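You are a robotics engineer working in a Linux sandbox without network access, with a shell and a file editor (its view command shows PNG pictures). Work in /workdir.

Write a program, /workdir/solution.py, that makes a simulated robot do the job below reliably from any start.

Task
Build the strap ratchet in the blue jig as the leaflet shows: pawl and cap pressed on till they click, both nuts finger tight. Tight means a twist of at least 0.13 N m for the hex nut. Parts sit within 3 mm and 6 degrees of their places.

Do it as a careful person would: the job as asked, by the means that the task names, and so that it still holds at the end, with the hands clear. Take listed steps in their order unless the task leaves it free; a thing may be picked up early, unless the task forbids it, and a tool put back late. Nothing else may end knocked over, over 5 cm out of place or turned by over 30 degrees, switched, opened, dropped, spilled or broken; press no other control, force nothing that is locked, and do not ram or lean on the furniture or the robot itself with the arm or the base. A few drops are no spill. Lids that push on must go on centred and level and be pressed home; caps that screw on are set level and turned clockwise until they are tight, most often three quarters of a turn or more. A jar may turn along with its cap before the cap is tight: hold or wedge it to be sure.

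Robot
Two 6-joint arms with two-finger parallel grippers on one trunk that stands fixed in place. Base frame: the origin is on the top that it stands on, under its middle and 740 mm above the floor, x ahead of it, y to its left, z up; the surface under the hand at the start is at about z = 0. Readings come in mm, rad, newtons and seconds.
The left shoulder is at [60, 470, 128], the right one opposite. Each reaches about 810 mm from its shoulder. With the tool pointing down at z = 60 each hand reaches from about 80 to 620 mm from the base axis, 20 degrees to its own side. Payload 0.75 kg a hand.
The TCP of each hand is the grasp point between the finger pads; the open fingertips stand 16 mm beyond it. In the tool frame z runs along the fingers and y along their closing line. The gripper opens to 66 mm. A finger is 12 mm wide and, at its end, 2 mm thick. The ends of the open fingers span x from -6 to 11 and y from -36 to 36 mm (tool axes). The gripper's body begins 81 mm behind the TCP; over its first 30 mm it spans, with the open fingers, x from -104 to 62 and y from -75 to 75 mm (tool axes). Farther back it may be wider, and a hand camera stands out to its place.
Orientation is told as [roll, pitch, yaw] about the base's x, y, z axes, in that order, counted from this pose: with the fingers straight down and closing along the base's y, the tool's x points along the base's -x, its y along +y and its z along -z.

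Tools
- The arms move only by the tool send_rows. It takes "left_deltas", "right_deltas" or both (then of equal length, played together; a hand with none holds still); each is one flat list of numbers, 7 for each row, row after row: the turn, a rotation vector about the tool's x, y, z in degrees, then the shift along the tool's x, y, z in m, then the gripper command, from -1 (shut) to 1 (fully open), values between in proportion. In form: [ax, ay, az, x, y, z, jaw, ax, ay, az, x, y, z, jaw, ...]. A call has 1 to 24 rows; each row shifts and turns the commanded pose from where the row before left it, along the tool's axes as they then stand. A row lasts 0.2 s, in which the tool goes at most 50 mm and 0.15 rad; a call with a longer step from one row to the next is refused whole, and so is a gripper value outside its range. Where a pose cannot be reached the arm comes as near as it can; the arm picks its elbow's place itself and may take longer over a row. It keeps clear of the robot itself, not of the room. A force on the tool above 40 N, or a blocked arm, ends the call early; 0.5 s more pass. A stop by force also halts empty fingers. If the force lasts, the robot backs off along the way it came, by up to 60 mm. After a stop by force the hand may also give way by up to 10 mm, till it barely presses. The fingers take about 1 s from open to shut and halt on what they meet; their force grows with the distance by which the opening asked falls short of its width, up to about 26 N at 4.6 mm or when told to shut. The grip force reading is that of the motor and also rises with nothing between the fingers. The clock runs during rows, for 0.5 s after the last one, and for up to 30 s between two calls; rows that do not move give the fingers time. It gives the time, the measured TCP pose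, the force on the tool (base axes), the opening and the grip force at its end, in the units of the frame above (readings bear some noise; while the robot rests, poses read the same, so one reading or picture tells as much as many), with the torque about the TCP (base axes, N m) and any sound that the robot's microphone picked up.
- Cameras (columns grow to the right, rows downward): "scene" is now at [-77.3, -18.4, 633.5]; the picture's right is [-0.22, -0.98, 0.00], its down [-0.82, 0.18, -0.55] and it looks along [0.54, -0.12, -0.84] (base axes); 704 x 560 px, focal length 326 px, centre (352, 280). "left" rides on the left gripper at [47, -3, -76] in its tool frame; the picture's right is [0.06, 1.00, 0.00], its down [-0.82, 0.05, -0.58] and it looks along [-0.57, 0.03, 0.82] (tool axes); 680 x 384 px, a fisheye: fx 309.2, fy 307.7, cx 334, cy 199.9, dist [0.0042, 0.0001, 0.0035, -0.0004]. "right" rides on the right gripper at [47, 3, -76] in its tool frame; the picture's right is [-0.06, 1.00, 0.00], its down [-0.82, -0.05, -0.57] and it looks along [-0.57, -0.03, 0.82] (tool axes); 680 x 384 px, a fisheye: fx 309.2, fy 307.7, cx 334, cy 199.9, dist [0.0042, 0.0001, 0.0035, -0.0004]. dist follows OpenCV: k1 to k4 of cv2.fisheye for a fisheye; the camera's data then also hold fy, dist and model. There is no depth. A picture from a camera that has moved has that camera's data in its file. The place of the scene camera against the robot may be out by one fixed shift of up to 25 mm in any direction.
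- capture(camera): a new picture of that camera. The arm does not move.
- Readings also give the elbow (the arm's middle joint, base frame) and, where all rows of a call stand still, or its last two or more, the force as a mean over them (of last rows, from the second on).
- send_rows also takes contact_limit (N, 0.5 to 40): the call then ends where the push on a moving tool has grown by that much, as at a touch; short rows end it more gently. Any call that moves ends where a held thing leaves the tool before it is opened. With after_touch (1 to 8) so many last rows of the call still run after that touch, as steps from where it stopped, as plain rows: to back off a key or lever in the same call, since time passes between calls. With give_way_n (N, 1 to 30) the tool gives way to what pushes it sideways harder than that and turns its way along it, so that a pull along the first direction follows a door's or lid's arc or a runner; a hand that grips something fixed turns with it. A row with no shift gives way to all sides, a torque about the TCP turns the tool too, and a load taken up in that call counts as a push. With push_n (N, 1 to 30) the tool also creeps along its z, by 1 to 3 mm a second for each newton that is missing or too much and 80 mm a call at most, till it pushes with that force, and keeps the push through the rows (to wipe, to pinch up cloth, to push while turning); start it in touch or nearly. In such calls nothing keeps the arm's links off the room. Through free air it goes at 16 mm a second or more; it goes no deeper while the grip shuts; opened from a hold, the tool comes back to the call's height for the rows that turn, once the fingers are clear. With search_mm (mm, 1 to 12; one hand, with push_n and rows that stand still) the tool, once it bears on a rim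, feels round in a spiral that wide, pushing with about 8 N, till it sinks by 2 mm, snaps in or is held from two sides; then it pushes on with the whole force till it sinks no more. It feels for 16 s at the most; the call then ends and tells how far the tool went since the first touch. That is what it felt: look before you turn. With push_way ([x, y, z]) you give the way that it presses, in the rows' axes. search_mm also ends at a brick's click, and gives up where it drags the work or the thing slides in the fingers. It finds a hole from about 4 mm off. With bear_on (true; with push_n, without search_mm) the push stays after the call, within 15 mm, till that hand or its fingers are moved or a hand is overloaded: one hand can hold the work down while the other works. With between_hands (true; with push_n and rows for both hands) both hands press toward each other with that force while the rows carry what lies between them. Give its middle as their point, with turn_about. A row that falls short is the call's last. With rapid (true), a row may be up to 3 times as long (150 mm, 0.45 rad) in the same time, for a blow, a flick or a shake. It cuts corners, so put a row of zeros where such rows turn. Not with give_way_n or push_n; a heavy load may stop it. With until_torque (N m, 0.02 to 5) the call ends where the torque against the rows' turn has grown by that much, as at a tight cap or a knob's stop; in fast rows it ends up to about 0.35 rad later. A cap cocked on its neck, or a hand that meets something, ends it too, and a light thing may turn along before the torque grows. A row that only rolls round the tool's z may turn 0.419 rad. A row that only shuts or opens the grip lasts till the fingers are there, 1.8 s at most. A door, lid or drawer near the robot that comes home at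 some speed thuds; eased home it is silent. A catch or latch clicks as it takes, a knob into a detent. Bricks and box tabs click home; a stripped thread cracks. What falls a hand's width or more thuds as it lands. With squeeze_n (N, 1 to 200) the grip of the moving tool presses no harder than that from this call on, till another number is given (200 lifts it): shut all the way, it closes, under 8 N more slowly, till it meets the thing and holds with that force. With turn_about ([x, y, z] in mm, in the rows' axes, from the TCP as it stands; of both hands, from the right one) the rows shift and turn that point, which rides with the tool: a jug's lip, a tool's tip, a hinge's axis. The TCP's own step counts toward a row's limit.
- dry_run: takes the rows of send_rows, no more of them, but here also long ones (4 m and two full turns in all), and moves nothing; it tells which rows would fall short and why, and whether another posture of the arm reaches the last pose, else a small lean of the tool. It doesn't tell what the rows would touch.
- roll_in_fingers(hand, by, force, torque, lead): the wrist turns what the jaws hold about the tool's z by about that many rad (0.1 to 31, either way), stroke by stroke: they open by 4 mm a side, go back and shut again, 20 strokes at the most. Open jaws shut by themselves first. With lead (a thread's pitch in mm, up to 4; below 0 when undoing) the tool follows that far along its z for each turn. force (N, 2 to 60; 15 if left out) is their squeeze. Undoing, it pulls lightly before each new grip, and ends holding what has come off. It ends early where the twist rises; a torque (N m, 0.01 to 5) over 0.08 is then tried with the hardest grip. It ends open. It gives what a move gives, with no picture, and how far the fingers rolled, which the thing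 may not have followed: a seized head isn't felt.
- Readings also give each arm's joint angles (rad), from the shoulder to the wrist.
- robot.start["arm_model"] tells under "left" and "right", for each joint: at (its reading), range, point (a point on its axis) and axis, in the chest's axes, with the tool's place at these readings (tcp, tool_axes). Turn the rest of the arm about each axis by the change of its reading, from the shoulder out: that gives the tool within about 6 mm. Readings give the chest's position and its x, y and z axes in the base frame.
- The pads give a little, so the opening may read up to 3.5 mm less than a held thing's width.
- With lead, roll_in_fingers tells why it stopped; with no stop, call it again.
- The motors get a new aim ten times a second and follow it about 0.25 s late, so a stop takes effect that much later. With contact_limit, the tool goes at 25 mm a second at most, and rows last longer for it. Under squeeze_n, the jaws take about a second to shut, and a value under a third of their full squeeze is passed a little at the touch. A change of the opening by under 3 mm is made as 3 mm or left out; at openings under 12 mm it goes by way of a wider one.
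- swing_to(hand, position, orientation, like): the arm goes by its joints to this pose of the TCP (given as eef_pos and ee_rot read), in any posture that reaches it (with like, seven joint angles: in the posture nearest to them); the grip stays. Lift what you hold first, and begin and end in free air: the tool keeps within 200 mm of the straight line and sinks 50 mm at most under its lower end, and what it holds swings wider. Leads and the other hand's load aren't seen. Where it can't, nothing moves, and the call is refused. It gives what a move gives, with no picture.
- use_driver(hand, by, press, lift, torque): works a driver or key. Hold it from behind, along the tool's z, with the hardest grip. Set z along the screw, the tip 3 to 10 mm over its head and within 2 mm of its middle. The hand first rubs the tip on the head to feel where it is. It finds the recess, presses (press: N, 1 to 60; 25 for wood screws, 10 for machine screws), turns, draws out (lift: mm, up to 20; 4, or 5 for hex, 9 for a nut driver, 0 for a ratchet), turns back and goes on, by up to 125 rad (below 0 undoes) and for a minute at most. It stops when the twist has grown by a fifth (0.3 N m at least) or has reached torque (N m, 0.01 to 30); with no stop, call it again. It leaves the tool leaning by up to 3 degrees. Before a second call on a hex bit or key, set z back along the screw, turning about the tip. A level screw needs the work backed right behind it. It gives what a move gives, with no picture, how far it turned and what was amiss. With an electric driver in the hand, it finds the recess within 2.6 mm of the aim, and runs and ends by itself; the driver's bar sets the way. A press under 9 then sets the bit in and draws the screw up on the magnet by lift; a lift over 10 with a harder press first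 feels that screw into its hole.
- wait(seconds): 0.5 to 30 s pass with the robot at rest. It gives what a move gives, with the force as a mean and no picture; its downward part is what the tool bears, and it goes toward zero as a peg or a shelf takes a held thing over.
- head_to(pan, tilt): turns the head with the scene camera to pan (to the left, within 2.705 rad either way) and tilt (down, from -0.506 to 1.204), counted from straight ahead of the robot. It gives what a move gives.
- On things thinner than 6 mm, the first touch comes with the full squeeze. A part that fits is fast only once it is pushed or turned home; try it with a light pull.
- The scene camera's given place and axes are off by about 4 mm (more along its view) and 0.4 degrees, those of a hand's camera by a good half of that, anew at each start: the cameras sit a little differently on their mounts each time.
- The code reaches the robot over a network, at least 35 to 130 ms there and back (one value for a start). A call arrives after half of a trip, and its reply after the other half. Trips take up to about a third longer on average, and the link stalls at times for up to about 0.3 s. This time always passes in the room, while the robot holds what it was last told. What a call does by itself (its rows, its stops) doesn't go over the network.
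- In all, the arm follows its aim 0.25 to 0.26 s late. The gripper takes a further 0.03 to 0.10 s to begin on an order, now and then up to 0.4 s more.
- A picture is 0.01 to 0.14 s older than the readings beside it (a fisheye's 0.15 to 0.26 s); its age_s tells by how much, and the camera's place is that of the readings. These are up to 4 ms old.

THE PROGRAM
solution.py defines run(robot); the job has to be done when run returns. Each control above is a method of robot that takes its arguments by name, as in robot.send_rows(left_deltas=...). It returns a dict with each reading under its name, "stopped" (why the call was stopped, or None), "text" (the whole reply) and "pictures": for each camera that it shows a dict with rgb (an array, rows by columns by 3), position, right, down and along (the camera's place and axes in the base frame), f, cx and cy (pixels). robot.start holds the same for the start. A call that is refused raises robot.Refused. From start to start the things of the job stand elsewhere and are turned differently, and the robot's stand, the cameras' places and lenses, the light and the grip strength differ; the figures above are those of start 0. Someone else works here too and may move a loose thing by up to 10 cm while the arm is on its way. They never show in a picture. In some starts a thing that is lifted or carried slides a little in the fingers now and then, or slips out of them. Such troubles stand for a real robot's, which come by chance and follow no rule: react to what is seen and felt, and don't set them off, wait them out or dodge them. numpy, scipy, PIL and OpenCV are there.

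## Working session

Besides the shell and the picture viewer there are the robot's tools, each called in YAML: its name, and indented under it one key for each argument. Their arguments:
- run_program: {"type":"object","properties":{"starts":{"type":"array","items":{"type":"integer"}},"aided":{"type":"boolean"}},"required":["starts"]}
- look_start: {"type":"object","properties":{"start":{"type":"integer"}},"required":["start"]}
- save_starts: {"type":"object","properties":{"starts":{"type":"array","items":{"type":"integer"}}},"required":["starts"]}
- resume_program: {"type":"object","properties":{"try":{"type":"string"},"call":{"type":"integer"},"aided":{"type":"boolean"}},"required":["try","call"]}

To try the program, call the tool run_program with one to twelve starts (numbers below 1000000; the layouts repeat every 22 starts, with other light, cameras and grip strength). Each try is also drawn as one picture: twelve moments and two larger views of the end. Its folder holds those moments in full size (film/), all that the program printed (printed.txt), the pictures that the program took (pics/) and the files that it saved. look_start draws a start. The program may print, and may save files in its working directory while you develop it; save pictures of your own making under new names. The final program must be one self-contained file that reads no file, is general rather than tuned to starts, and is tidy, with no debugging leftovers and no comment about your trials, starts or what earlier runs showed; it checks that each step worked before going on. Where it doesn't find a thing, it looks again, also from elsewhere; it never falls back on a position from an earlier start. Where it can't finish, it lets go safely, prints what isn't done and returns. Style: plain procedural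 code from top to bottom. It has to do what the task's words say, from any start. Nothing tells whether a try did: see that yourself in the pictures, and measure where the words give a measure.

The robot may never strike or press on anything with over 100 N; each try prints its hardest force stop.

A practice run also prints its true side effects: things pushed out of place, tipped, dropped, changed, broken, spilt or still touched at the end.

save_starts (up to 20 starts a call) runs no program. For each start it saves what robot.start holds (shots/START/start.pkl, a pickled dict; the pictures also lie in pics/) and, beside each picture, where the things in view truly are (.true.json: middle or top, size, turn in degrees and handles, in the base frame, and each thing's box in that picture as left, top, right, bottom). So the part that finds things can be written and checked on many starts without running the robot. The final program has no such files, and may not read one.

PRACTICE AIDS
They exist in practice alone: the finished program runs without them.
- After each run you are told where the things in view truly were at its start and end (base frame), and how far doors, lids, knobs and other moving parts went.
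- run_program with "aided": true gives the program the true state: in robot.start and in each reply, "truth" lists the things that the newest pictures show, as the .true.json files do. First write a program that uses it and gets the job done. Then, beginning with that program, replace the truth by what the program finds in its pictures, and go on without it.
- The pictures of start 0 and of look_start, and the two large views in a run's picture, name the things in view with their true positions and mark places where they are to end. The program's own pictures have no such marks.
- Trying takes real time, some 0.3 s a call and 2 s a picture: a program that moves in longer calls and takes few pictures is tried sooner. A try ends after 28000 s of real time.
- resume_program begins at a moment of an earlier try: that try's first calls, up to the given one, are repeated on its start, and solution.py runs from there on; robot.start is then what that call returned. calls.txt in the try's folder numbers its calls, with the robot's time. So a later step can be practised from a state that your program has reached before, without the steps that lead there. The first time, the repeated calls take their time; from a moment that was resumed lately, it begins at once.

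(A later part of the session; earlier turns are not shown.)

```bash
cd /workdir && cat src/c_arm.py src/d_look.py
```

```text
# ---------------------------------------------------------------- the arms
# The joints' zero points are off by some degrees. `told` poses are as the robot reads and takes them; all other poses
# are corrected by the offsets that calibrate() finds.

UPPER_ARM, FOREARM, HAND = 305.94, 299.9, 199.7
DOWN = np.diag([-1.0, 1, -1])
OPEN = 66.0
# How far ahead each joint has to be asked when it turns forward and back. Shoulder and elbow sag and have much play,
# so the tool comes to its place only where both turn forward at the end.
AHEAD_ON, AHEAD_BACK = np.array([[0, -3, -3, 0, 0, 0], [0, -36, -20, 0, 0, 0]]) / 1000

robot = None
arms = {}
cell = SimpleNamespace(sounds="")


class Trouble(Exception):
    """A step did not go as it should, and may be tried again."""


class Failure(Exception):
    """The job cannot go on."""


def forward(arm, q):
    """The tool's pose at these joint angles."""
    return (pose(arm.shoulder, q[0] * Z) @ pose(turn=q[1] * Y) @ pose(UPPER_ARM * Z, q[2] * Y)
            @ pose(FOREARM * Z, q[3] * Z) @ pose(turn=q[4] * Y) @ pose(HAND * Z, q[5] * Z))


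def joints(arm, T):
    """The joint angles, elbow up, for a pose of the tool or for each of many."""
    wrist = T[..., :3, 3] - HAND * T[..., :3, 2] - arm.shoulder
    waist, slope = np.arctan2(wrist[..., 1], wrist[..., 0]), np.arctan2(size(wrist[..., :2]), wrist[..., 2])
    far = size(wrist)
    upper = slope - np.arccos(np.minimum((UPPER_ARM ** 2 + far ** 2 - FOREARM ** 2) / (2 * UPPER_ARM * far), 1))
    fore = slope + np.arccos(np.minimum((FOREARM ** 2 + far ** 2 - UPPER_ARM ** 2) / (2 * FOREARM * far), 1))
    R = Rotation.from_euler("yz", np.c_[np.ravel(fore), np.ravel(waist)]).inv().as_matrix()
    R = R.reshape(T[..., :3, :3].shape) @ T[..., :3, :3]
    return np.array([waist, upper, fore - upper, np.arctan2(R[..., 1, 2], R[..., 0, 2]),
                     np.arccos(np.clip(R[..., 2, 2], -1, 1)), np.arctan2(R[..., 2, 1], -R[..., 2, 0])])


def strain(arm, T):
    """How ill a pose, or each of many, suits the arm: infinite where it is out of reach."""
    _, shoulder, elbow, twist, wrist, roll = np.abs(joints(arm, T))
    fits = (shoulder < 1.36) & (elbow > 0.3) & (elbow < 2.8) & (twist < 1.5) & (abs(wrist - 1.2) < 0.9) & (roll < 2.9)
    cost = 3 * (1.2 - elbow).clip(0) ** 2 + 3 * (elbow - 2.3).clip(0) + (roll - 2.4).clip(0)
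    return np.where(fits, cost + 0.5 * twist ** 2 + 0.03 * roll ** 2, np.inf)


def told_pose(reply, hand):
    return pose(reply[hand + "_eef_pos"], Rotation.from_euler("xyz", reply[hand + "_ee_rot"]).as_matrix() @ DOWN)


def tool(arm):
    """Where the tool is."""
    return forward(arm, joints(arm, arm.told) + arm.offsets)


def goal(arm):
    """Where the tool is asked to be."""
    return forward(arm, joints(arm, arm.aim) + arm.offsets)


def set_up(start):
    cell.reply = start
    for hand in ("left", "right"):
        told = told_pose(start, hand)
        shoulder = start["chest position"] + np.array(start["arm_model"][hand]["point"][1], float)
        mount = inv(told) @ camera_pose(start["pictures"][hand])
        arms[hand] = SimpleNamespace(hand=hand, side=np.sign(shoulder[1]), shoulder=shoulder, told=told, aim=told,
                                     offsets=np.zeros(6), told_mount=mount, mount=mount, jaw=OPEN,
                                     opening=start[hand + "_width"], held=None, grasp=None)
    for arm in arms.values():
        aim_anew(arm)
    cell.furniture = [(POLE, np.eye(4))] + [(ARM_BASE, pose(arm.shoulder * [1, 1, 0])) for arm in arms.values()]
    cell.assembly, cell.built, cell.loose, cell.stands, cell.sightings = JIG, [], [], [], []


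def take_in(reply, arm=None):
    """Notes the readings of a reply. Returns whether the arm's move was cut short."""
    for each in arms.values():
        each.told, each.opening = told_pose(reply, each.hand), reply[each.hand + "_width"]
        each.force = np.array(reply[each.hand + "_force"], float)
    cell.reply = reply
    cell.sounds += reply.get("heard") or ""
    short = bool(reply["stopped"]) or any("out of reach" in key for key in reply)
    if short and arm:
        arm.aim, arm.unsure = arm.told, True
    return short


def aim_anew(arm):
    """Asks for the pose that is read. After a stop or a push it is not known to the millimetre what was asked last."""
    position, orientation = cell.reply[arm.hand + "_eef_pos"], cell.reply[arm.hand + "_ee_rot"]
    arm.aim, arm.unsure = arm.told, False
    take_in(robot.swing_to(hand=arm.hand, position=position, orientation=orientation,
                           like=cell.reply[arm.hand + "_joint angles"]))


def rows_for(arm, start, aims):
    rows = []
    for a, b in zip([start] + aims, aims):
        step = six(inv(a) @ b)
        rows += [*np.degrees(step[3:]), *step[:3] / 1000, 2 * arm.jaw / OPEN - 1]
    return {arm.hand + "_deltas": [float(value) for value in rows]}


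def send(arm, path, rest=2, **options):
    """Leads the tool through these poses, one to a row, and lets it come to rest. Returns whether it got there."""
    aims = [forward(arm, joints(arm, T) - arm.offsets) for T in path + path[-1:] * rest]
    while aims:
        reply = robot.send_rows(**rows_for(arm, arm.aim, aims[:24]), **options)
        arm.aim, aims = aims[:24][-1], aims[24:]
        short = take_in(reply, arm)
        if arm.held and (arm.opening < GRASPS[arm.held.name][2] - 6 or "left the tool" in (reply["stopped"] or "")):
            name, arm.held, cell.spot = arm.held.name, None, tool(arm)[:3, 3]
            raise Trouble(f"the {name} slipped out of the fingers")
        if short:
            return False
    return True


def straight(a, b, step=30.0):
    """Poses along the straight line from a to b."""
    turn = turn_of(inv(a) @ b)
    n = int(max(size(b[:3, 3] - a[:3, 3]) / step, size(turn) / 0.12)) + 1
    return [moved(a @ pose(turn=turn * k / n), (b[:3, 3] - a[:3, 3]) * k / n) for k in range(1, n + 1)]


def thinned(path, step):
    """The poses, one to a row, that follow a path."""
    steps = [six(inv(p) @ q) for p, q in zip(path, path[1:])]
    effort = np.cumsum([0] + [max(size(s[:3]) / step, size(s[3:]) / 0.12) + 1e-6 for s in steps])
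    poses = []
    for k in np.interp(np.linspace(0, effort[-1], int(effort[-1]) + 2)[1:], effort, np.arange(len(path))):
        i = min(int(k), len(steps) - 1)
        poses.append(path[i] @ pose(steps[i][:3] * (k - i), steps[i][3:] * (k - i)))
    return poses


def move(arm, T, step=30.0, **options):
    return send(arm, straight(goal(arm), T, step), **options)


def shift(arm, by, step=30.0, **options):
    return move(arm, moved(goal(arm), by), step, **options)


def follow(arm, path, rest=2):
    """Leads the tool along the path from where it is. Each joint is asked to run ahead by as much as it trails."""
    qs, aims = np.array([joints(arm, T) for T in [tool(arm)] + path]), [goal(arm)]
    turns = np.diff(qs, axis=0)
    for q, turn in zip(qs, np.vstack([turns[:1], turns])):
        back = AHEAD_BACK * [1, size((forward(arm, q)[:3, 3] - arm.shoulder)[:2]) / 500, 1, 1, 1, 1]
        aims += straight(aims[-1], forward(arm, q + np.where(turn > 0, AHEAD_ON, back)), 46)
    if not send(arm, aims[1:], rest):
        raise Trouble(f"the {arm.hand} arm was stopped on its way")


def set_jaw(arm, opening, **options):
    arm.jaw = float(np.clip(opening, 0, OPEN))
    send(arm, [goal(arm)], **options)


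def raised(arm, T, height):
    """The pose above T at this height, swung and drawn in so far that the shoulder turns forward on the way down."""
    up = max(height - T[2, 3], 0)
    shoulder, inward = joints(arm, T)[1] - 0.0007 * min(up, 50), unit((arm.shoulder - T[:3, 3]) * [1, 1, 0])
    T, share = moved(T, up * Z), np.clip(up / 40 - 1.5, 0, 1)
    while joints(arm, T)[2] < 0.25 or joints(arm, T)[1] > shoulder + 1e-6:
        T = moved(about(T[:3, 3], 0.002 * (1 - 0.7 * share) * np.cross(Z, inward)) @ T, share * inward)
    return T


def descent(arm, T, height):
    """The poses, one to a row, down from this height to T, slowing down at the end."""
    return [raised(arm, T, T[2, 3] + up) for up in [*np.arange(height - T[2, 3], 40, -18), 30, 18, 9, 3, 0]]


def come_to(arm, T):
    """Comes down to T, from a little above it."""
    path = descent(arm, T, tool(arm)[2, 3])
    follow(arm, straight(tool(arm), path[0], 12) + path[1:])


def rise(arm, by):
    now = tool(arm)
    follow(arm, thinned([raised(arm, now, now[2, 3] + z) for z in np.linspace(0, by, 12)], 12))
    if arm.unsure:
        aim_anew(arm)


def route(arm, a, b, height, tuck):
    """The poses up from a, across at this height by an even turn of the joints, and down to b. With tuck the hand is
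    drawn in toward the shoulder by that share on the way."""
    up, down = [raised(arm, a, z) for z in np.linspace(a[2, 3], max(height, a[2, 3]), 12)], descent(arm, b, height)
    ends, across = [np.r_[joints(arm, T), T[2, 3]] for T in (up[-1], down[0])], []
    for k in np.linspace(0, 1, 40):
        *q, z = ends[0] + (ends[1] - ends[0]) * k
        T = forward(arm, q)
        inward = (arm.shoulder - T[:3, 3]) * [1, 1, 0] * tuck * min(1, 6 * k, 6 - 6 * k)
        across.append(raised(arm, moved(T, (z - T[2, 3]) * Z + inward), 0))
    return thinned([a] + up, 25) + thinned(across, 36) + down[1:]


def leeway(arm, path, enough=25.0):
    """How far the hand and what it holds stay from the furniture at each pose of a path."""
    points = gripper_points(arm.jaw)
    if arm.held:
        points = np.r_[points, apply(arm.grasp, arm.held.shape["corners"])]
    return np.array([clearance(apply(T, points), cell.furniture, enough) for T in path])


def travel(arm, T, height=170.0):
    """Goes up, across with the hand and what it holds above this height, and down to T, round the furniture."""
    if arm.held:
        height = max(height, 145 + max(U[2, 3] - apply(U @ arm.grasp, arm.held.shape["corners"])[:, 2].min()
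                                       for U in (tool(arm), T)))
    if size((T - tool(arm))[:2, 3]) < 20 and size(turn_of(inv(T) @ tool(arm))) < 0.15:
        return follow(arm, straight(tool(arm), T, 14))
    routes, enough = [], leeway(arm, [tool(arm), T]).min() - 2
    for more, tuck in ((0, 0), (0, 0.15), (60, 0), (0, 0.3), (60, 0.3), (140, 0)):
        path = route(arm, tool(arm), T, height + more, tuck)
        routes.append((leeway(arm, path).min(), path))
        if routes[-1][0] >= enough:
            break
    gap, path = max(routes, key=lambda found: found[0])
    if len(routes) > 1: say("   route", len(routes), "gap %.0f of %.0f" % (gap, enough))  #D
    if gap < min(enough, 3):
        raise Trouble(f"the {arm.hand} arm finds no free way")
    follow(arm, path)


def park(arm):
    turn = Rotation.from_euler("z", arm.side * 0.45).as_matrix() @ DOWN
    travel(arm, pose(arm.shoulder * [1, 1, 0] + (230, arm.side * 110, 260), turn))


def use(arm):
    """Gets the other arm out of this one's way."""
    for other in arms.values():
        if other is not arm and tool(other)[1, 3] * other.side < 560:
            park(other)


def steer(arm, T, point):
    """One small move of the tool's `point` toward where it lies at T: sideways by the wrist, down by the shoulder."""
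    now = tool(arm)
    q, asked, to, used = joints(arm, now), joints(arm, goal(arm)), apply(T, point), [1, 3, 4, 5]

    def miss(turns):
        U = forward(arm, q + turns)
        return np.r_[to - apply(U, point), turn_of(T @ inv(U))[2]]

    need = np.zeros(6)
    rates = np.array([miss(need) - miss(1e-4 * e) for e in np.eye(6)[used]]).T * 1e4
    need[used] = np.linalg.solve(rates, miss(need))
    if need[1] < 0.001:
        need[1], need[3:] = 0, np.linalg.solve(rates[[0, 1, 3], 1:], miss(0)[[0, 1, 3]])
    else:
        need[1] += max(q[1] - asked[1] - 0.008, 0)
    return move(arm, forward(arm, asked + need), 8)


def wiggle(arm, radius):
    """Leads the fingertips round in a small circle, by the wrist."""
    start, angles = goal(arm), np.arange(14) * np.pi / 4
    turns = radius / HAND * np.minimum(angles / 2 + 0.5, 1)[:, None] * np.c_[np.cos(angles), np.sin(angles), 0 * angles]
    send(arm, [start @ about(-HAND * Z, turn) for turn in turns] + [start])


def lag(arm):
    """How far the tool stays above where it is asked to be: a measure of how hard it bears on something."""
    return tool(arm)[2, 3] - goal(arm)[2, 3]


# ---------------------------------------------------------------- measuring

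def look(arm):
    """A new picture of the hand's camera, with the camera's pose and the fingers that hide a part of it."""
    time.sleep(0.15)
    picture = robot.capture(camera=arm.hand)["pictures"][arm.hand]
    return dict(picture, hand=arm.hand, joints=joints(arm, arm.told), eye=tool(arm) @ arm.mount,
                cover=fingers(inv(arm.mount), arm.opening))


def before_camera(picture, things):
    return picture["cover"] + [(part, inv(picture["eye"]) @ T) for part, T in things]


def measure(picture, part, T, doubt, others=(), reaches=(5, 3, 2), start=None):
    """Fits a part that is expected at T. Returns its pose, the covariance and the share of its edges found."""
    view = inv(picture["eye"])
    fit, covariance, found = refine(picture, part, view @ (T if start is None else start),
                                    before_camera(picture, others), view @ T, doubt, reaches)
    return picture["eye"] @ fit, covariance, found


def gradients(picture):
    """The products of the picture's slopes, from which the contrast across any direction follows."""
    tones = tones_of(picture)
    if "slopes" not in latest:
        soft = cv2.GaussianBlur(tones, (0, 0), 1.2)
        gx, gy = (cv2.Sobel(soft, cv2.CV_32F, *order) / 8 for order in ((1, 0), (0, 1)))
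        latest["slopes"] = np.dstack([(gx * gx).sum(2), 2 * (gx * gy).sum(2), (gy * gy).sum(2)])
    return latest["slopes"]


def search(picture, part, guesses, reach, others=()):
    """Slides each guess over the picture by up to `reach` pixels. Returns scores and poses, the best first."""
    steps = np.arange(-reach, reach + 1, 2.0)
    slides = np.array(list(product(steps, steps)))
    cover, results = before_camera(picture, others), []
    for guess in guesses:
        T = inv(picture["eye"]) @ guess
        points, tangents = visible_edges(picture, part, T, cover)
        if len(points) < 8:
            continue
        some = np.linspace(0, len(points) - 1, min(len(points), 130 if reach else 900)).astype(int)
        uv, n, lengths = project_edges(picture, T, points[some], tangents[some])
        slopes = sample(gradients(picture), uv + slides[:, None])
        contrast = np.sqrt(np.einsum("ijk,jk->ij", slopes, np.c_[n[:, 0] ** 2, n.prod(1), n[:, 1] ** 2]).clip(0))
        scores = contrast / (contrast + 0.03) @ lengths / lengths.sum()
        middle = apply(T, points.mean(0))
        ways = np.cross(unit(middle), [X, Y])
        rates = pixels(picture, middle + np.cross(ways, middle) * 1e-3) - pixels(picture, middle)
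        turn = np.linalg.solve(rates.T * 1e3, slides[scores.argmax()]) @ ways
        results.append((scores.max(), picture["eye"] @ pose(turn=turn) @ T))
    return sorted(results, key=lambda result: -result[0])


def nearer(picture, T, middle, factor):
    """The pose with its point `middle` at another distance from the camera."""
    return moved(T, (apply(T, middle) - picture["eye"][:3, 3]) * (factor - 1))


# ---------------------------------------------------------------- calibration

def overview():
    """Finds the blue jig and the leaflet's page with the scene camera, to within some centimetres."""
    for pan, tilt in ((0, 1.0), (0.3, 0.9), (-0.3, 0.9)):
        robot.head_to(pan=pan, tilt=tilt)
        time.sleep(0.2)
        picture = robot.capture(camera="scene")["pictures"]["scene"]
        keep("scene", dict(picture, eye=camera_pose(picture)))  #D
        cell.jig = cell.jig_guess = jig_in_scene(picture)
        if cell.jig is not None:
            cell.furniture.append((LEAFLET, leaflet_in_scene(picture)))
            return
    raise Trouble("the jig is not in sight")


def scene_values(picture, image, points):
    return sample(image, pixels(picture, apply(inv(camera_pose(picture)), points)))


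def jig_in_scene(picture):
    grid = np.stack(np.meshgrid(np.arange(100, 560, 2.0), np.arange(-400, 400, 2.0), 12.0), -1)[:, :, 0]
    red, green, blue = np.moveaxis(scene_values(picture, picture["rgb"], grid).astype(float), -1, 0)
    count, labels = cv2.connectedComponents(((blue > 1.2 * red) & (blue > 1.05 * green)).astype(np.uint8))
    for k in range(1, count):
        middle, sides, angle = cv2.minAreaRect(grid[labels == k][:, :2].astype(np.float32))
        if 240 < max(sides) < 330 and 55 < min(sides) < 130:
            yaw = wrap(np.radians(angle + 90 * (sides[1] > sides[0])) + np.pi / 2, np.pi) - np.pi / 2
            return flat(*middle, 0, yaw) @ pose(-7 * X)
    return None


def leaflet_in_scene(picture):
    """The pose at which the page is white inside its border and not outside of it."""
    tones = cv2.GaussianBlur(tones_of(picture), (0, 0), 1.5)
    paper = (tones[..., 0] - 2.5 * np.abs(tones[..., 1])).clip(0.3, 1.2)
    inner, outer = (loop(np.array([(-210, -97, 0), (210, -97, 0), (210, 37, 265), (-210, 37, 265)])
                         + k * np.array([(1, 0.45, 0.9), (-1, 0.45, 0.9), (-1, -0.45, -0.9), (1, -0.45, -0.9)]))[::9, :3]
                    for k in (7, -7))
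    places = np.array(list(product(range(420, 800, 6), range(-400, 400, 6), [0])))
    best = (-np.inf, None)
    for yaw in np.radians(np.arange(-114, -65, 3)):
        inside, outside = (scene_values(picture, paper, places[:, None] + apply(flat(0, 0, 0, yaw), points)).mean(1)
                           for points in (inner, outer))
        k = np.argmax(inside - outside)
        best = max(best, ((inside - outside)[k], flat(*places[k], yaw)), key=lambda result: result[0])
    return best[1]


def viewpoint(arm, point, yaw, distance, lean=0.0, aside=0.0, slant=0.3):
    """A tool pose from which the camera sees the point at this distance, `slant` rad off the tool's axis, swung
    toward the shoulder as far as the arm and the furniture ask; None if there is none."""
    R = Rotation.from_euler("xyz", (aside, -lean, yaw)).as_matrix() @ DOWN
    wish = pose(point - R @ (arm.mount[:3, 3] + distance * np.array([-np.sin(slant), 0, np.cos(slant)])), R)
    for swing in np.arange(0, 0.8, 0.1):
        T = raised(arm, about(point, swing * np.cross(unit((point - arm.shoulder) * [1, 1, 0]), Z)) @ wish, 150)
        if strain(arm, T) < np.inf and leeway(arm, [T], 40)[0] > 30:
            return T
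    return None


def bearing(arm, point):
    return np.arctan2(*(point - arm.shoulder)[1::-1])


def find_mount(arm, pictures):
    """Finds the camera's place on the gripper from the open fingertips."""
    tips, told, results = fingertips_shape(arm.opening), inv(arm.told_mount), []
    for picture in pictures:
        picture = dict(picture, eye=np.eye(4), cover=[])
        guess = search(picture, tips, [moved(told, k * Z) for k in (-6, -3, 0, 3, 6)], 22)[0][1]
        guess = pose(guess[:3, 3], told[:3, :3])
        fit, _, found = measure(picture, tips, told, spread(3.5, 0.003), reaches=(6, 4, 2), start=guess)
        results.append((found, six(inv(told) @ fit)))
    fit = np.median([fit for found, fit in results if found >= np.median([r[0] for r in results])], 0)
    arm.tip_mount = arm.mount = inv(told @ pose(fit[:3], fit[3:]))


def fit_arms():
    """Fits the joints' offsets, the cameras' mounts and the jig's pose to all the sightings of the jig."""
    doubts = np.r_[25, 25, 3, 0.1, np.tile([0.015] * 3 + [0.04] * 3 + [0.5] * 3 + [0.003] * 3, 2)]

    def unpack(u):
        v = u * doubts
        cell.jig = flat(*(cell.jig_guess[:3, 3] + v[:3]), yaw_of(cell.jig_guess) + v[3])
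        for arm, w in zip(arms.values(), v[4:].reshape(2, 12)):
            arm.offsets, arm.mount = w[:6], getattr(arm, "tip_mount", arm.told_mount) @ pose(w[6:9], w[9:])

    def misses(u):
        unpack(u)
        return np.concatenate([u] + [
            weight @ six(inv(forward(arms[hand], q + arms[hand].offsets) @ arms[hand].mount @ seen) @ cell.jig)
            for hand, q, seen, weight in cell.sightings])

    unpack(least_squares(misses, np.zeros(len(doubts)), loss="soft_l1", f_scale=2, ftol=1e-4).x)


def sight_jig(arm, picture, sure):
    """Adds the jig's pose in this picture to the sightings."""
    turns, factors = ((0,), (1,)) if sure else (np.arange(-3, 4) * 0.03, (0.93, 0.965, 1, 1.035, 1.07))
    fits = []
    for way in (0,) if cell.sightings else HALF_TURNS:
        guesses = [nearer(picture, cell.jig @ about(7 * X, (a + way) * Z), 15 * Z, k) for a in turns for k in factors]
        fits += [measure(picture, JIG, T, spread(20, 0.15), reaches=(7, 5, 3, 2))
                 for _, T in search(picture, JIG, guesses, 30 if sure else 64)[:3]]
    T, covariance, found = max(fits, key=lambda fit: fit[2], default=(None, None, 0))
    say("sight", arm.hand, np.array([fit[2] for fit in fits])); keep("sight", picture)  #D
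    if found > 0.6:
        if T[:3, 0] @ cell.jig_guess[:3, 0] < 0:
            cell.jig_guess = cell.jig_guess @ about(7 * X, np.pi * Z)
        weight = np.linalg.cholesky(np.linalg.inv(covariance + spread(0.5, 0.003))).T
        cell.sightings.append((arm.hand, joints(arm, arm.told), inv(picture["eye"]) @ T, weight))
        fit_arms()
    return found > 0.6


def calibrate(arm):
    """Looks at the jig from several sides to learn the arm's offsets."""
    pictures, seen = [], 0
    for yaw, lean, aside, distance in ((0, 0, 0, 290), (0.9, 0.2, 0, 240), (0.3, -0.15, 0.3, 220), (-0.9, 0.2, 0, 240),
                                       (-0.3, 0.5, -0.3, 220), (0, 0.1, 0, 200)):
        middle = apply(cell.jig, (7, 0, 15))
        T = viewpoint(arm, middle, bearing(arm, middle) / 2 + yaw, distance, lean, aside)
        if T is not None:
            travel(arm, T)
            pictures.append(look(arm))
            seen += sight_jig(arm, pictures[-1], seen > 1)
    if seen < 3:
        raise Trouble(f"the {arm.hand} camera does not find the jig")
    find_mount(arm, pictures)
    fit_arms()
    return pictures
```

```bash
cd /workdir && cat src/e_find.py src/f_plan.py
```

```text
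# ---------------------------------------------------------------- finding the parts

# The least and the most brightness, red over green and green over blue of a paint.
STEEL, BLACK = ((0.6, -0.2, -0.08), (9, 0.3, 0.3)), ((0, -0.2, -0.15), (1.05, 0.3, 0.3))
BRASS, ORANGE, RED = ((0.4, -0.1, 0.45), (9, 0.65, 2)), ((0.3, 0.7, 0.33), (9, 2, 2)), ((0.3, 0.55, -0.3), (9, 2, 0.33))
LYING = np.pi / 2

# Per part: its paint, the height and radii of its rings, the turns in which it looks different, and the tilts and
# spins with which it may rest when it does not stand. A part that could pass for a piece of another comes after it.
LOOKS = {
    "lower handle arm": (STEEL, 4, (11.45, 20), np.arange(36) * np.pi / 18, []),
    "lower frame plate": (BRASS, 4, (11.45, 21), np.arange(36) * np.pi / 18, []),
    "upper frame plate": (BRASS, 4, (11.45, 21), np.arange(36) * np.pi / 18, []),
    "upper handle arm": (STEEL, 4, (11.45, 20), np.arange(36) * np.pi / 18, []),
    "wheel": (STEEL, 4, (11.4, 23), np.arange(36) * np.pi / 36, []),
    "spool": (STEEL, 9.8, (15,), np.arange(8) * np.pi / 8, [(LYING, 0), (LYING, np.pi / 2)]),
    "grip": (ORANGE, 70, (6.2, 13.9), [0], [(LYING, 0)]),
    "sleeve": (BRASS, 54, (6.3, 9.45), [0], [(LYING, 0)]),
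    "pawl": (RED, 12.9, (3.1, 8.9), ANY_TURN, [(LYING, 1.72), (LYING, -0.95)]),
    "cap": (BLACK, 11, (15.35,), [0], [(0.45, 0), (LYING, 0)]),
    "nut": (STEEL, 12, (6, 10.2), ANY_TURN[:4], list(product((0.4, 0.75), (0, np.pi / 6))) + [(LYING, np.pi / 6)]),
}
TABLE = np.array([(x, y, 0) for x in range(0, 650, 30) for y in range(-630, 631, 30)
                  if np.hypot(x - 60, abs(y) - 470) < 680], float)
SKINS = {name: skin(part, 3) for name, part in SHAPES.items()}

# Where the parts lie on their stands.
STANDS = ((BOARD, [("wheel", flat(x, 0, 21, a)) for x in (-60, 40) for a in HALF_TURNS]),
          (REST, [("lower handle arm", flat(-57.5, 110, 21, 0)), ("lower frame plate", flat(50, 35, 21, np.pi)),
                  ("upper frame plate", flat(50, -40, 21, np.pi)), ("upper handle arm", flat(-57.5, -115, 21, 0))]))


def standing(without=None):
    """All that stands on the table, as pairs of shape and pose."""
    return (cell.furniture + [(cell.assembly, cell.jig)]
            + [(part.shape, part.pose) for part in cell.loose if part is not without])


def forget(part):
    cell.loose = [other for other in cell.loose if other is not part]


def painted(tones, paint):
    colours = np.concatenate([tones[..., :1], tones[..., 1:] / (tones[..., :1] + 0.1)], -1)
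    return ((colours > paint[0]) & (colours < paint[1])).all(-1)


def from_above(picture):
    """The picture as a camera in its place would take it looking straight down: the rays, the tones and the edges,
    as vectors that turn twice as fast as the edges do."""
    tones = tones_of(picture)
    if "above" not in latest:
        steps = np.arange(-340, 340) / 300
        rays = np.stack(np.meshgrid(steps, steps, -1.0), -1)[:, :, 0]
        uv = pixels(picture, rays @ picture["eye"][:3, :3])
        inside = in_picture(picture, uv) & (size(rays) < 1.55)
        crop = np.ix_(inside.any(1), inside.any(0))
        tones = sample(tones, uv[crop])
        gx, gy = (cv2.Sobel(tones, cv2.CV_32F, *order) / 8 for order in ((1, 0), (0, 1)))
        edges = np.array([(gx * gx - gy * gy).sum(2), 2 * (gx * gy).sum(2)])
        edges *= inside[crop] / (np.hypot(*edges) + (0.03 * (tones[..., 0] + 0.3)) ** 2)
        latest["above"] = rays[crop], tones, edges
    return latest["above"]


def best_spots(picture, scores, least, z):
    """The points at the height z where the scores, seen from above, have their peaks and nothing known stands."""
    eye, peaks = picture["eye"][:3, 3], (scores == cv2.dilate(scores, np.ones((21, 21)))) & (scores > least)
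    points = eye + from_above(picture)[0][peaks][np.argsort(-scores[peaks])] * (eye[2] - z)
    points = points[~hidden(apply(inv(picture["eye"]), points), np.zeros(3), before_camera(picture, standing()))][:8]
    known = [(part.shape, part.pose) for part in cell.loose]
    return [point for point in points if clearance(point[None], known) > 0][:4]


def ring_spots(picture, radii, z):
    radii = np.array(radii) * 300 / (picture["eye"][2, 3] - z)
    x, y = np.meshgrid(*[np.arange(-int(radii.max()) - 3, int(radii.max()) + 4)] * 2)
    band = sum(np.exp(-((np.hypot(x, y) - r) / 1.2) ** 2) / r for r in radii)
    kernels = np.array([x * x - y * y, 2 * x * y]) * band / band.sum() / (x * x + y * y + 1e-6)
    scores = sum(cv2.filter2D(edges, -1, kernel) for edges, kernel in zip(from_above(picture)[2], kernels))
    return best_spots(picture, scores, 0.42 if len(radii) > 1 else 0.28, z)


def paint_spots(picture, paint):
    _, tones, edges = from_above(picture)
    share, detail, *common = (cv2.GaussianBlur(image.astype(np.float32), (0, 0), 2000 / picture["eye"][2, 3])
                              for image in (painted(tones, paint), np.hypot(*edges), *edges))
    return best_spots(picture, share * (detail - np.hypot(*common)), 0.03, 10)


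def middle_of(part):
    return apply(part.pose, part.shape["middle"])


def lowest(name, T):
    return apply(T, SHAPES[name]["corners"])[:, 2].min()


def fit_part(picture, name, T, things, tilt=0.005):
    """Fits a loose part from a rough pose, trying its turns. Returns the pose and the share of its edges found."""
    part, doubt = SHAPES[name], restate(spread(8, [tilt, tilt, 0.25]), pose(turn=T[:3, :3].T))
    best = measure(picture, part, T, doubt, things, (6, 4, 2))
    if name in ("spool", "wheel") and best[2] > 0.4:
        turned = search(picture, part, [best[0] @ pose(turn=k * np.pi / 14 * Z) for k in range(14)], 0, things)
        best = max([best] + [measure(picture, part, U, doubt, things, (4, 2)) for _, U in turned[:2]],
                   key=lambda fit: fit[2])
    return best[0], best[2]


def at_rest(name, T):
    """The pose T, righted or laid flat where it is nearly so."""
    tilt = tilt_of(T)
    rest = 0 if tilt < 0.6 else tilt if tilt < 1.2 else LYING + 0.05 * (name == "spool")
    return about(apply(T, SHAPES[name]["middle"]), (rest - tilt) * unit(np.cross(Z, T[:3, 2]))) @ T


def fit_resting(picture, name, T, things):
    """Fits a loose part that stands or lies flat, or leans where that fits much better."""
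    held, sure = fit_part(picture, name, at_rest(name, T), things)
    free, found = fit_part(picture, name, T, things, 0.15)
    leans = found > sure + 0.15 and size(turn_of(free @ inv(held))[:2]) > 0.1
    return (free, found) if leans else (at_rest(name, held), sure)


def paint_shows(picture, name, T, others=()):
    """The share of the part at T that is in view, if the picture has the part's paint there; else 0."""
    points = apply(inv(picture["eye"]) @ T, SKINS[name])
    uv = pixels(picture, points)
    shown = in_picture(picture, uv) & ~hidden(points, np.zeros(3), before_camera(picture, others))
    return shown.any() and shown.mean() * painted(np.median(sample(tones_of(picture), uv[shown]), 0), LOOKS[name][0])


def likeness(picture, name, T, found):
    """How well the picture shows the part at T, of whose edges that share was found."""
    part, shown = SHAPES[name], paint_shows(picture, name, T)
    if shown < 0.6 or clearance(apply(T, SKINS[name]), [(JIG, cell.jig)], 0) < -4:
        return 0.0
    upper = dict(part, edges=part["edges"][part["edges"][:, 2] > 4.5])
    if len(upper["edges"]) and found > 0.6 and measure(picture, upper, T, spread(0.3, 0.003), reaches=(2,))[2] < 0.55:
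        return 0.0
    return found + 0.08 * ("lower" in name) - 0.2 * (1 - shown)


def upright_finds(picture, name):
    """The score, name, pose and camera's place for each place where the picture may show the part standing."""
    (_, height, radii, turns, _), finds = LOOKS[name], []
    floor = 14 if height == 4 else 4
    for spot in ring_spots(picture, radii, floor + height):
        for _, T in search(picture, SHAPES[name], [flat(*spot[:2], floor, a) for a in turns], 0)[:1]:
            T, found = fit_part(picture, name, T, standing())
            finds.append((likeness(picture, name, T, found), name, levelled(T), picture["eye"][:3, 3]))
    return finds


def judge(picture, name, T):
    """The same for one rough pose."""
    T, found = fit_resting(picture, name, T, standing())
    return likeness(picture, name, T, found) * (-12 < lowest(name, T) < 30), name, T, picture["eye"][:3, 3]


def fallen_finds(picture, name, spots):
    """The same for the part lying or leaning at these spots, a long one also with either of its ends there."""
    part, finds = SHAPES[name], []
    ends = np.unique(np.array([-1, 0, 1]) * max(part["middle"][2] - 12, 0))
    stances = [pose(turn=Rotation.from_euler("ZYZ", (a, *stance)).as_matrix()) @ pose(end * Z - part["middle"])
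               for a in np.arange(0, 2 * np.pi, 0.131 if len(ends) > 1 else 0.262) for stance in LOOKS[name][4]
               for end in ends]
    for spot in spots:
        guesses = [moved(T, (*spot[:2], -lowest(name, T))) for T in stances]
        reach = int(3500 / size(spot - picture["eye"][:3, 3]))
        finds += [judge(picture, name, T) for _, T in search(picture, part, guesses, reach)[:4]]
    return finds


def sort_out(finds, names, least):
    """The parts of these names that the finds show, each in a place of its own, and the names that are left."""
    parts, names = [], list(names)
    for score, name, T, eye in sorted(finds, key=lambda find: (list(LOOKS).index(find[1]), -find[0])):
        if name in names and score > least:
            middle = apply(T, [SHAPES[name]["middle"]])
            others = cell.furniture + [(part.shape, part.pose) for part in cell.loose + parts]
            if clearance(middle, others) > 8 and not hidden(middle, eye, others)[0]:
                parts.append(SimpleNamespace(name=name, shape=SHAPES[name], pose=T))
                parts[-1].score = score  #D
                names.remove(name)
    return parts, names


def in_view(picture, points):
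    """Which points of the table the picture shows from near and from steeply above."""
    local, cover = apply(inv(picture["eye"]), points), before_camera(picture, cell.furniture)
    seen = in_picture(picture, pixels(picture, local), 28) & (size(local) < min(1.3 * picture["eye"][2, 3], 450))
    for aside in (-22 * X, 22 * X, 22 * Y):
        seen[seen] = ~hidden(local[seen] + aside, np.zeros(3), cover)
    return seen


def find_stands(pictures):
    """Finds the board and the rest from the parts that lie on them."""
    for stand, slots in STANDS:
        guesses = [levelled(part.pose @ inv(slot)) for part in cell.loose for name, slot in slots if name == part.name]
        if guesses:
            points = apply(guesses[0], skin(stand, 40))
            views = sorted(pictures, key=lambda picture: -in_view(picture, points).sum())[:3]
            fits = [[measure(picture, stand, T, spread([3, 3, 1], [0.002, 0.002, 0.02]), standing(), (6, 3))
                     for picture in views] for T in guesses]
            say("stand", np.array([sum(fit[2] for fit in some) for some in fits]))  #D
            T = max(max(fits, key=lambda some: sum(fit[2] for fit in some)), key=lambda fit: fit[2])[0]
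            cell.stands.append((stand, flat(*T[:2, 3], 0, yaw_of(T))))


def list_views(lens):
    """The poses from which the hands can look down on the table, each with the points of it that it shows."""
    cell.views = []
    for arm, far, angle, turn in product(arms.values(), range(170, 600, 100), np.arange(-0.7, 1.8, 0.35), (0, 1.3, -1.3)):
        heading = -arm.side * angle
        T = viewpoint(arm, apply(flat(*arm.shoulder[:2], 0, heading), far * X), heading + turn, 330, slant=0.2)
        if T is not None and passable(arm, T):
            seen = in_view(dict(lens, eye=T @ arm.mount, cover=fingers(inv(arm.mount), OPEN)), TABLE)
            cell.views.append(SimpleNamespace(hand=arm.hand, pose=T, seen=seen, worth=1.0))


def look_from(arm, T):
    use(arm)
    arm.jaw = OPEN
    travel(arm, T)
    return look(arm)


def look_at(point, distance, arm=None):
    """A picture of the point from near, taken with this arm if it can, else with the nearer one."""
    for arm in sorted(arms.values(), key=lambda each: (each is not arm, size(point - each.shoulder))):
        for turn in (0, 0.8, -0.8, 1.6, -1.6):
            T = viewpoint(arm, point, bearing(arm, point) + turn, distance, slant=0.25)
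            if T is not None and passable(arm, T):
                return look_from(arm, T)
    return None


def sweep(names, unseen, pictures):
    """Adds to the pictures till the parts are found standing or the unseen points of the table have been seen.
    Returns the names of those not found, and all the finds."""
    finds, tried, hand = [], set(), None
    for picture in pictures:
        unseen = unseen & ~in_view(picture, TABLE)
    while True:
        parts, missing = sort_out(finds, names, 0.77)
        jobs = [job for job in product(range(len(pictures)), sorted(missing)) if job not in tried]
        view = max(cell.views, key=lambda view: (view.seen & unseen).sum() * view.worth * (1 + (view.hand == hand)))
        if jobs:
            tried.add(jobs[0])
            finds += upright_finds(pictures[jobs[0][0]], jobs[0][1])
        elif missing and (view.seen & unseen).sum() > 2:
            pictures.append(look_from(arms[view.hand], view.pose))
            keep("scan", pictures[-1])  #D
            hand, view.worth, unseen = view.hand, view.worth / 3, unseen & ~view.seen & ~in_view(pictures[-1], TABLE)
        else:
            cell.loose += parts
            say("sweep", len(pictures), "unseen", unseen.sum(), "missing", missing, " ".join("%s %.2f" % (p.name[:7], p.score) for p in parts))  #D
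            return missing, finds


def look_closer(name, hints, pictures, least):
    """Takes a near look at the hints, and where the pictures may show the part lying or leaning. Returns whether it
    is found."""
    for picture in pictures if LOOKS[name][4] else ():
        hints = hints + fallen_finds(picture, name, paint_spots(picture, LOOKS[name][0]))
    for hint in sort_out(hints, [name] * 5, 0.6)[0]:
        picture = look_at(middle_of(hint), 190)
        if picture:
            finds = [judge(picture, name, hint.pose)] + upright_finds(picture, name)
            finds += fallen_finds(picture, name, [middle_of(hint)])
            parts = sort_out(finds, [name], least)[0]
            say("hint", name, "%.2f" % hint.score, middle_of(hint), "near", " ".join("%.2f/%.0f" % (f[0], 57.3 * tilt_of(f[2])) for f in finds)); keep("hint", picture, name=name, T=(parts or [hint])[0].pose)  #D
            if parts:
                cell.loose += parts
                return True
    return False


def seek(names, near=None, pictures=()):
    """Finds the parts of these names: first round the point `near`, then all over the table."""
    rounds = [(160, 0.78)] * (near is not None) + [(np.inf, 0.78), (np.inf, 0.68)]
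    for radius, least in rounds:
        pictures = list(pictures)
        names, finds = sweep(names, size((TABLE - (0 if near is None else near))[:, :2]) < radius, pictures)
        if not cell.stands:
            find_stands(pictures)
        names, pictures = [name for name in names if not look_closer(name, finds, pictures, least)], ()
        if not names:
            return
    raise Failure("not found: " + ", ".join(names))


# ---------------------------------------------------------------- choosing a grasp

LEANS = (0, 0.17, -0.17, 0.35, -0.35, 0.52, -0.52)
STEEP_LEANS = tuple(side * lean for lean in (0.7, 0.85, 1.0, 1.3, 1.57, 1.85) for side in (1, -1))

# Per part: the point between the pads, the height of the fingertips, the width there and the tool's turns on the part.
GRASPS = {
    "spool": ((0, 0, 36), 24, 22, [a for a in ANY_TURN if abs(np.sin(a)) < 0.8]),
    "lower handle arm": ((115, 0, 28), 16, 12, [a for a in ANY_TURN if abs(np.sin(a)) > 0.9]),
    "wheel": ((0, 0, 2), -3.5, 48, [a + np.pi / 14 for a in np.arange(14) * np.pi / 7]),
    "lower frame plate": ((24, 0, 46), 34, 34, HALF_TURNS),
    "grip": ((0, 0, 30), 18, 28, ANY_TURN),
    "sleeve": ((0, 0, 28), 16, 19, ANY_TURN),
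    "upper frame plate": ((46, 0, 2), -4, 37, HALF_TURNS),
    "upper handle arm": ((52, 0, 2), -4, 36, HALF_TURNS),
    "cap": ((0, 0, 7), 2.5, 31, ANY_TURN),
    "pawl": ((0, 0, 8.5), 4.5, 18, [a for a in ANY_TURN if np.cos(a + 0.35) < -0.8]),
    "nut": ((0, 0, 7), 2.5, 19, np.arange(6) * np.pi / 3),
}
PAD_X, TIP_Z = 3.8, 15.8


def grasp_pose(point, tips, turn, lean, pad=PAD_X):
    """The tool's pose that has the point between the pads and the lowest corner of the fingertips at this height, or
    no lower where the tool leans far."""
    corner = 5.2 * abs(np.sin(lean))
    beyond = (point[2] - tips - corner) / np.cos(lean) if abs(lean) < 0.6 else 6
    height = max(point[2], tips + corner + beyond * np.cos(lean))
    return flat(*point[:2], height, turn) @ pose(turn=-lean * Y) @ pose(turn=DOWN) @ pose((-pad, 0, beyond - TIP_Z))


def passable(arm, T):
    """Whether the arm keeps clear of its own base and of the camera's pole round this pose."""
    if joints(arm, T)[2] < 2.3 and size(T[:2, 3]) > 200:
        return True
    T = moved(T, 4 * unit((arm.shoulder - T[:3, 3]) * [1, 1, 0]) - 5 * Z)
    over, there = (joints(arm, U) - arm.offsets for U in (raised(arm, T, 200), T))
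    aims = [forward(arm, q) for q in [*np.linspace(joints(arm, arm.aim), over, 6)[1:], there]]
    answer = robot.dry_run(**rows_for(arm, arm.aim, aims))["text"]
    return "fall short" not in answer or "other arm" in answer


def room(T, opening, things, rise=60):
    """How far the gripper stays from the things on its way straight down to T."""
    points = apply(T, gripper_points(opening))
    if points[:, 2].min() < -4 or apply(T, BODY_SKIN)[:, 2].min() < 8:
        return 0
    return clearance(np.vstack([points + z * Z for z in np.linspace(0, rise, 4)]), things, 12)


def grasps(name, leans, T):
    """The tool's poses on a part that is taken or set down at the height and with the tilt of T."""
    point, tips, _, turns = GRASPS[name]
    if tips < 0 and T[2, 3] < 15:
        tips = -0.5
    if tilt_of(T) > 1.2:
        turns = np.arctan2(T[2, 1], T[2, 0]) + HALF_TURNS
    return np.array([grasp_pose(point, tips, turn, lean, 0 if name == "nut" and not lean else PAD_X)
                     for turn, lean in product(turns, leans)])


def effort(arm, places, holds, rise):
    """How ill it suits the arm to come down on each of the places (rows) with each of the grasps (columns)."""
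    T = np.array(places)[:, None] @ holds
    lean, cant = np.arccos(np.clip(-T[..., 2, 2], -1, 1)), np.abs(T[..., 2, 1])
    return strain(arm, T) + strain(arm, moved(T, rise * Z)) + np.where(lean < 1.1, 1.25 * lean + 3 * cant, np.inf)


def plan(part, holds, places, dues, rise):
    """The best way to take the part with one of the grasps to one of the places, each with its due, from `rise` above.
    Returns its cost, and the arm, the grasp and the place."""
    hands, width = list(arms.values()), GRASPS[part.name][2]
    costs = np.array([effort(arm, [part.pose], holds, 35) + effort(arm, places, holds, rise)
                      + np.reshape(dues, (-1, 1)) for arm in hands])
    things, best, rooms = standing(part) + cell.stands, (np.inf, None), {}
    for h, p, g in zip(*np.unravel_index(np.argsort(costs, None), costs.shape)):
        arm, P, G = hands[h], places[p], holds[g]
        if costs[h, p, g] >= best[0]:
            break
        if (h, g) not in rooms:
            gap = room(part.pose @ G, min(width + 12, OPEN), things)
            rooms[h, g] = gap if gap > 1 and passable(arm, part.pose @ G) else 0
        if rooms[h, g] and costs[h, p, g] + 6 / rooms[h, g] - 0.5 < best[0]:
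            gap = min(rooms[h, g], 3 + room(P @ G, min(width + 8, OPEN), things, rise))
            if gap > 3 or gap == rooms[h, g]:
                if costs[h, p, g] + 6 / gap - 0.5 < best[0] and passable(arm, P @ G):
                    best = (costs[h, p, g] + 6 / gap - 0.5, (arm, G, P))
    return best


def free_spots(part, stance):
    """The poses in which the part, tilted as in `stance`, rests clear of everything on the table, each with a due for
    being near something or far away."""
    middle = apply(stance, part.shape["middle"])
    stance = moved(stance, -np.r_[middle[:2], lowest(part.name, stance)])
    things, outline, spots, dues = standing(part) + cell.stands, skin(part.shape, 12), [], []
    for x, y in product(range(125, 520, 35), range(-420, 421, 35)):
        for yaw in ANY_TURN[::2] if clearance(np.array([(x, y, 5)]), things) > 20 else ():
            gap = clearance(apply(flat(x, y, 0, yaw) @ stance, outline), things, 60)
            if gap > 18:
                spots.append(flat(x, y, 0, yaw) @ stance)
                far = size(((x, y, 0) - middle_of(part))[:2])
                dues.append(40 / gap + far / 500 + 2 * (far < 25))
    return np.array(spots), np.array(dues)


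def relay_spots(part, stance, holds, places, dues, rise):
    """The free spots that best suit going on with one of the grasps to one of the places, and their dues."""
    spots, own = free_spots(part, stance)
    costs = np.array([(effort(arm, places, holds, rise) + dues[:, None]).min(0) + effort(arm, spots, holds, 35)
                      for arm in arms.values()]).min(0)
    own += costs.min(1)
    some, things = np.argsort(own)[:500], standing(part) + cell.stands
    for k in some if tilt_of(stance) > 1.2 else ():
        own[k] += 5 * (room(spots[k] @ holds[costs[k].argmin()], OPEN, things) < 8)
    return spots[some], own[some]


def plans(part, places, rise):
    """The best ways to take the part to one of the places: straight there, else to stand on the table first, else to
    lie better on it before that."""
    name, tilt, dues = part.name, tilt_of(part.pose), np.zeros(len(places))
    leans = (0,) if name == "nut" else LEANS
    yield plan(part, grasps(name, leans, part.pose), places, dues, rise)
    spots, dues = relay_spots(part, np.eye(4), grasps(name, leans, np.eye(4)), places, dues, rise)
    holds = grasps(name, LEANS + STEEP_LEANS * int(tilt > 0.3), pose(turn=part.pose[:3, :3]))
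    yield plan(part, holds, spots, dues, 25)
    if tilt > 1.2:
        yield plan(part, holds, *relay_spots(part, at_rest(name, part.pose), holds, spots, dues, 25), 25)


def choose(name, places, rise):
    """The part of this name that gets to one of the places best, the stops that it needs on the table, and the way.
    Where a part lies and both its ends are alike, either may count as its top."""
    options = []
    for part in (part for part in cell.loose if part.name == name):
        either_end = name in ("grip", "sleeve", "nut") and tilt_of(part.pose) > 1.2
        for T in [part.pose] + [part.pose @ about(part.shape["middle"], np.pi * X)] * int(either_end):
            part.pose = T
            for stops, (cost, way) in enumerate(plans(part, places, rise)):
                options.append((cost + 3 * stops + size(T[:3, 3] - places[0][:3, 3]) / 500, T, part, stops, way))
                if way and (cost < 6 or not stops):
                    break
    _, T, part, stops, way = min(options, key=lambda option: option[0])
    part.pose = T
    if not way:
        forget(part)
        raise Trouble(f"no hand can get at the {name}")
    return part, stops, way
```

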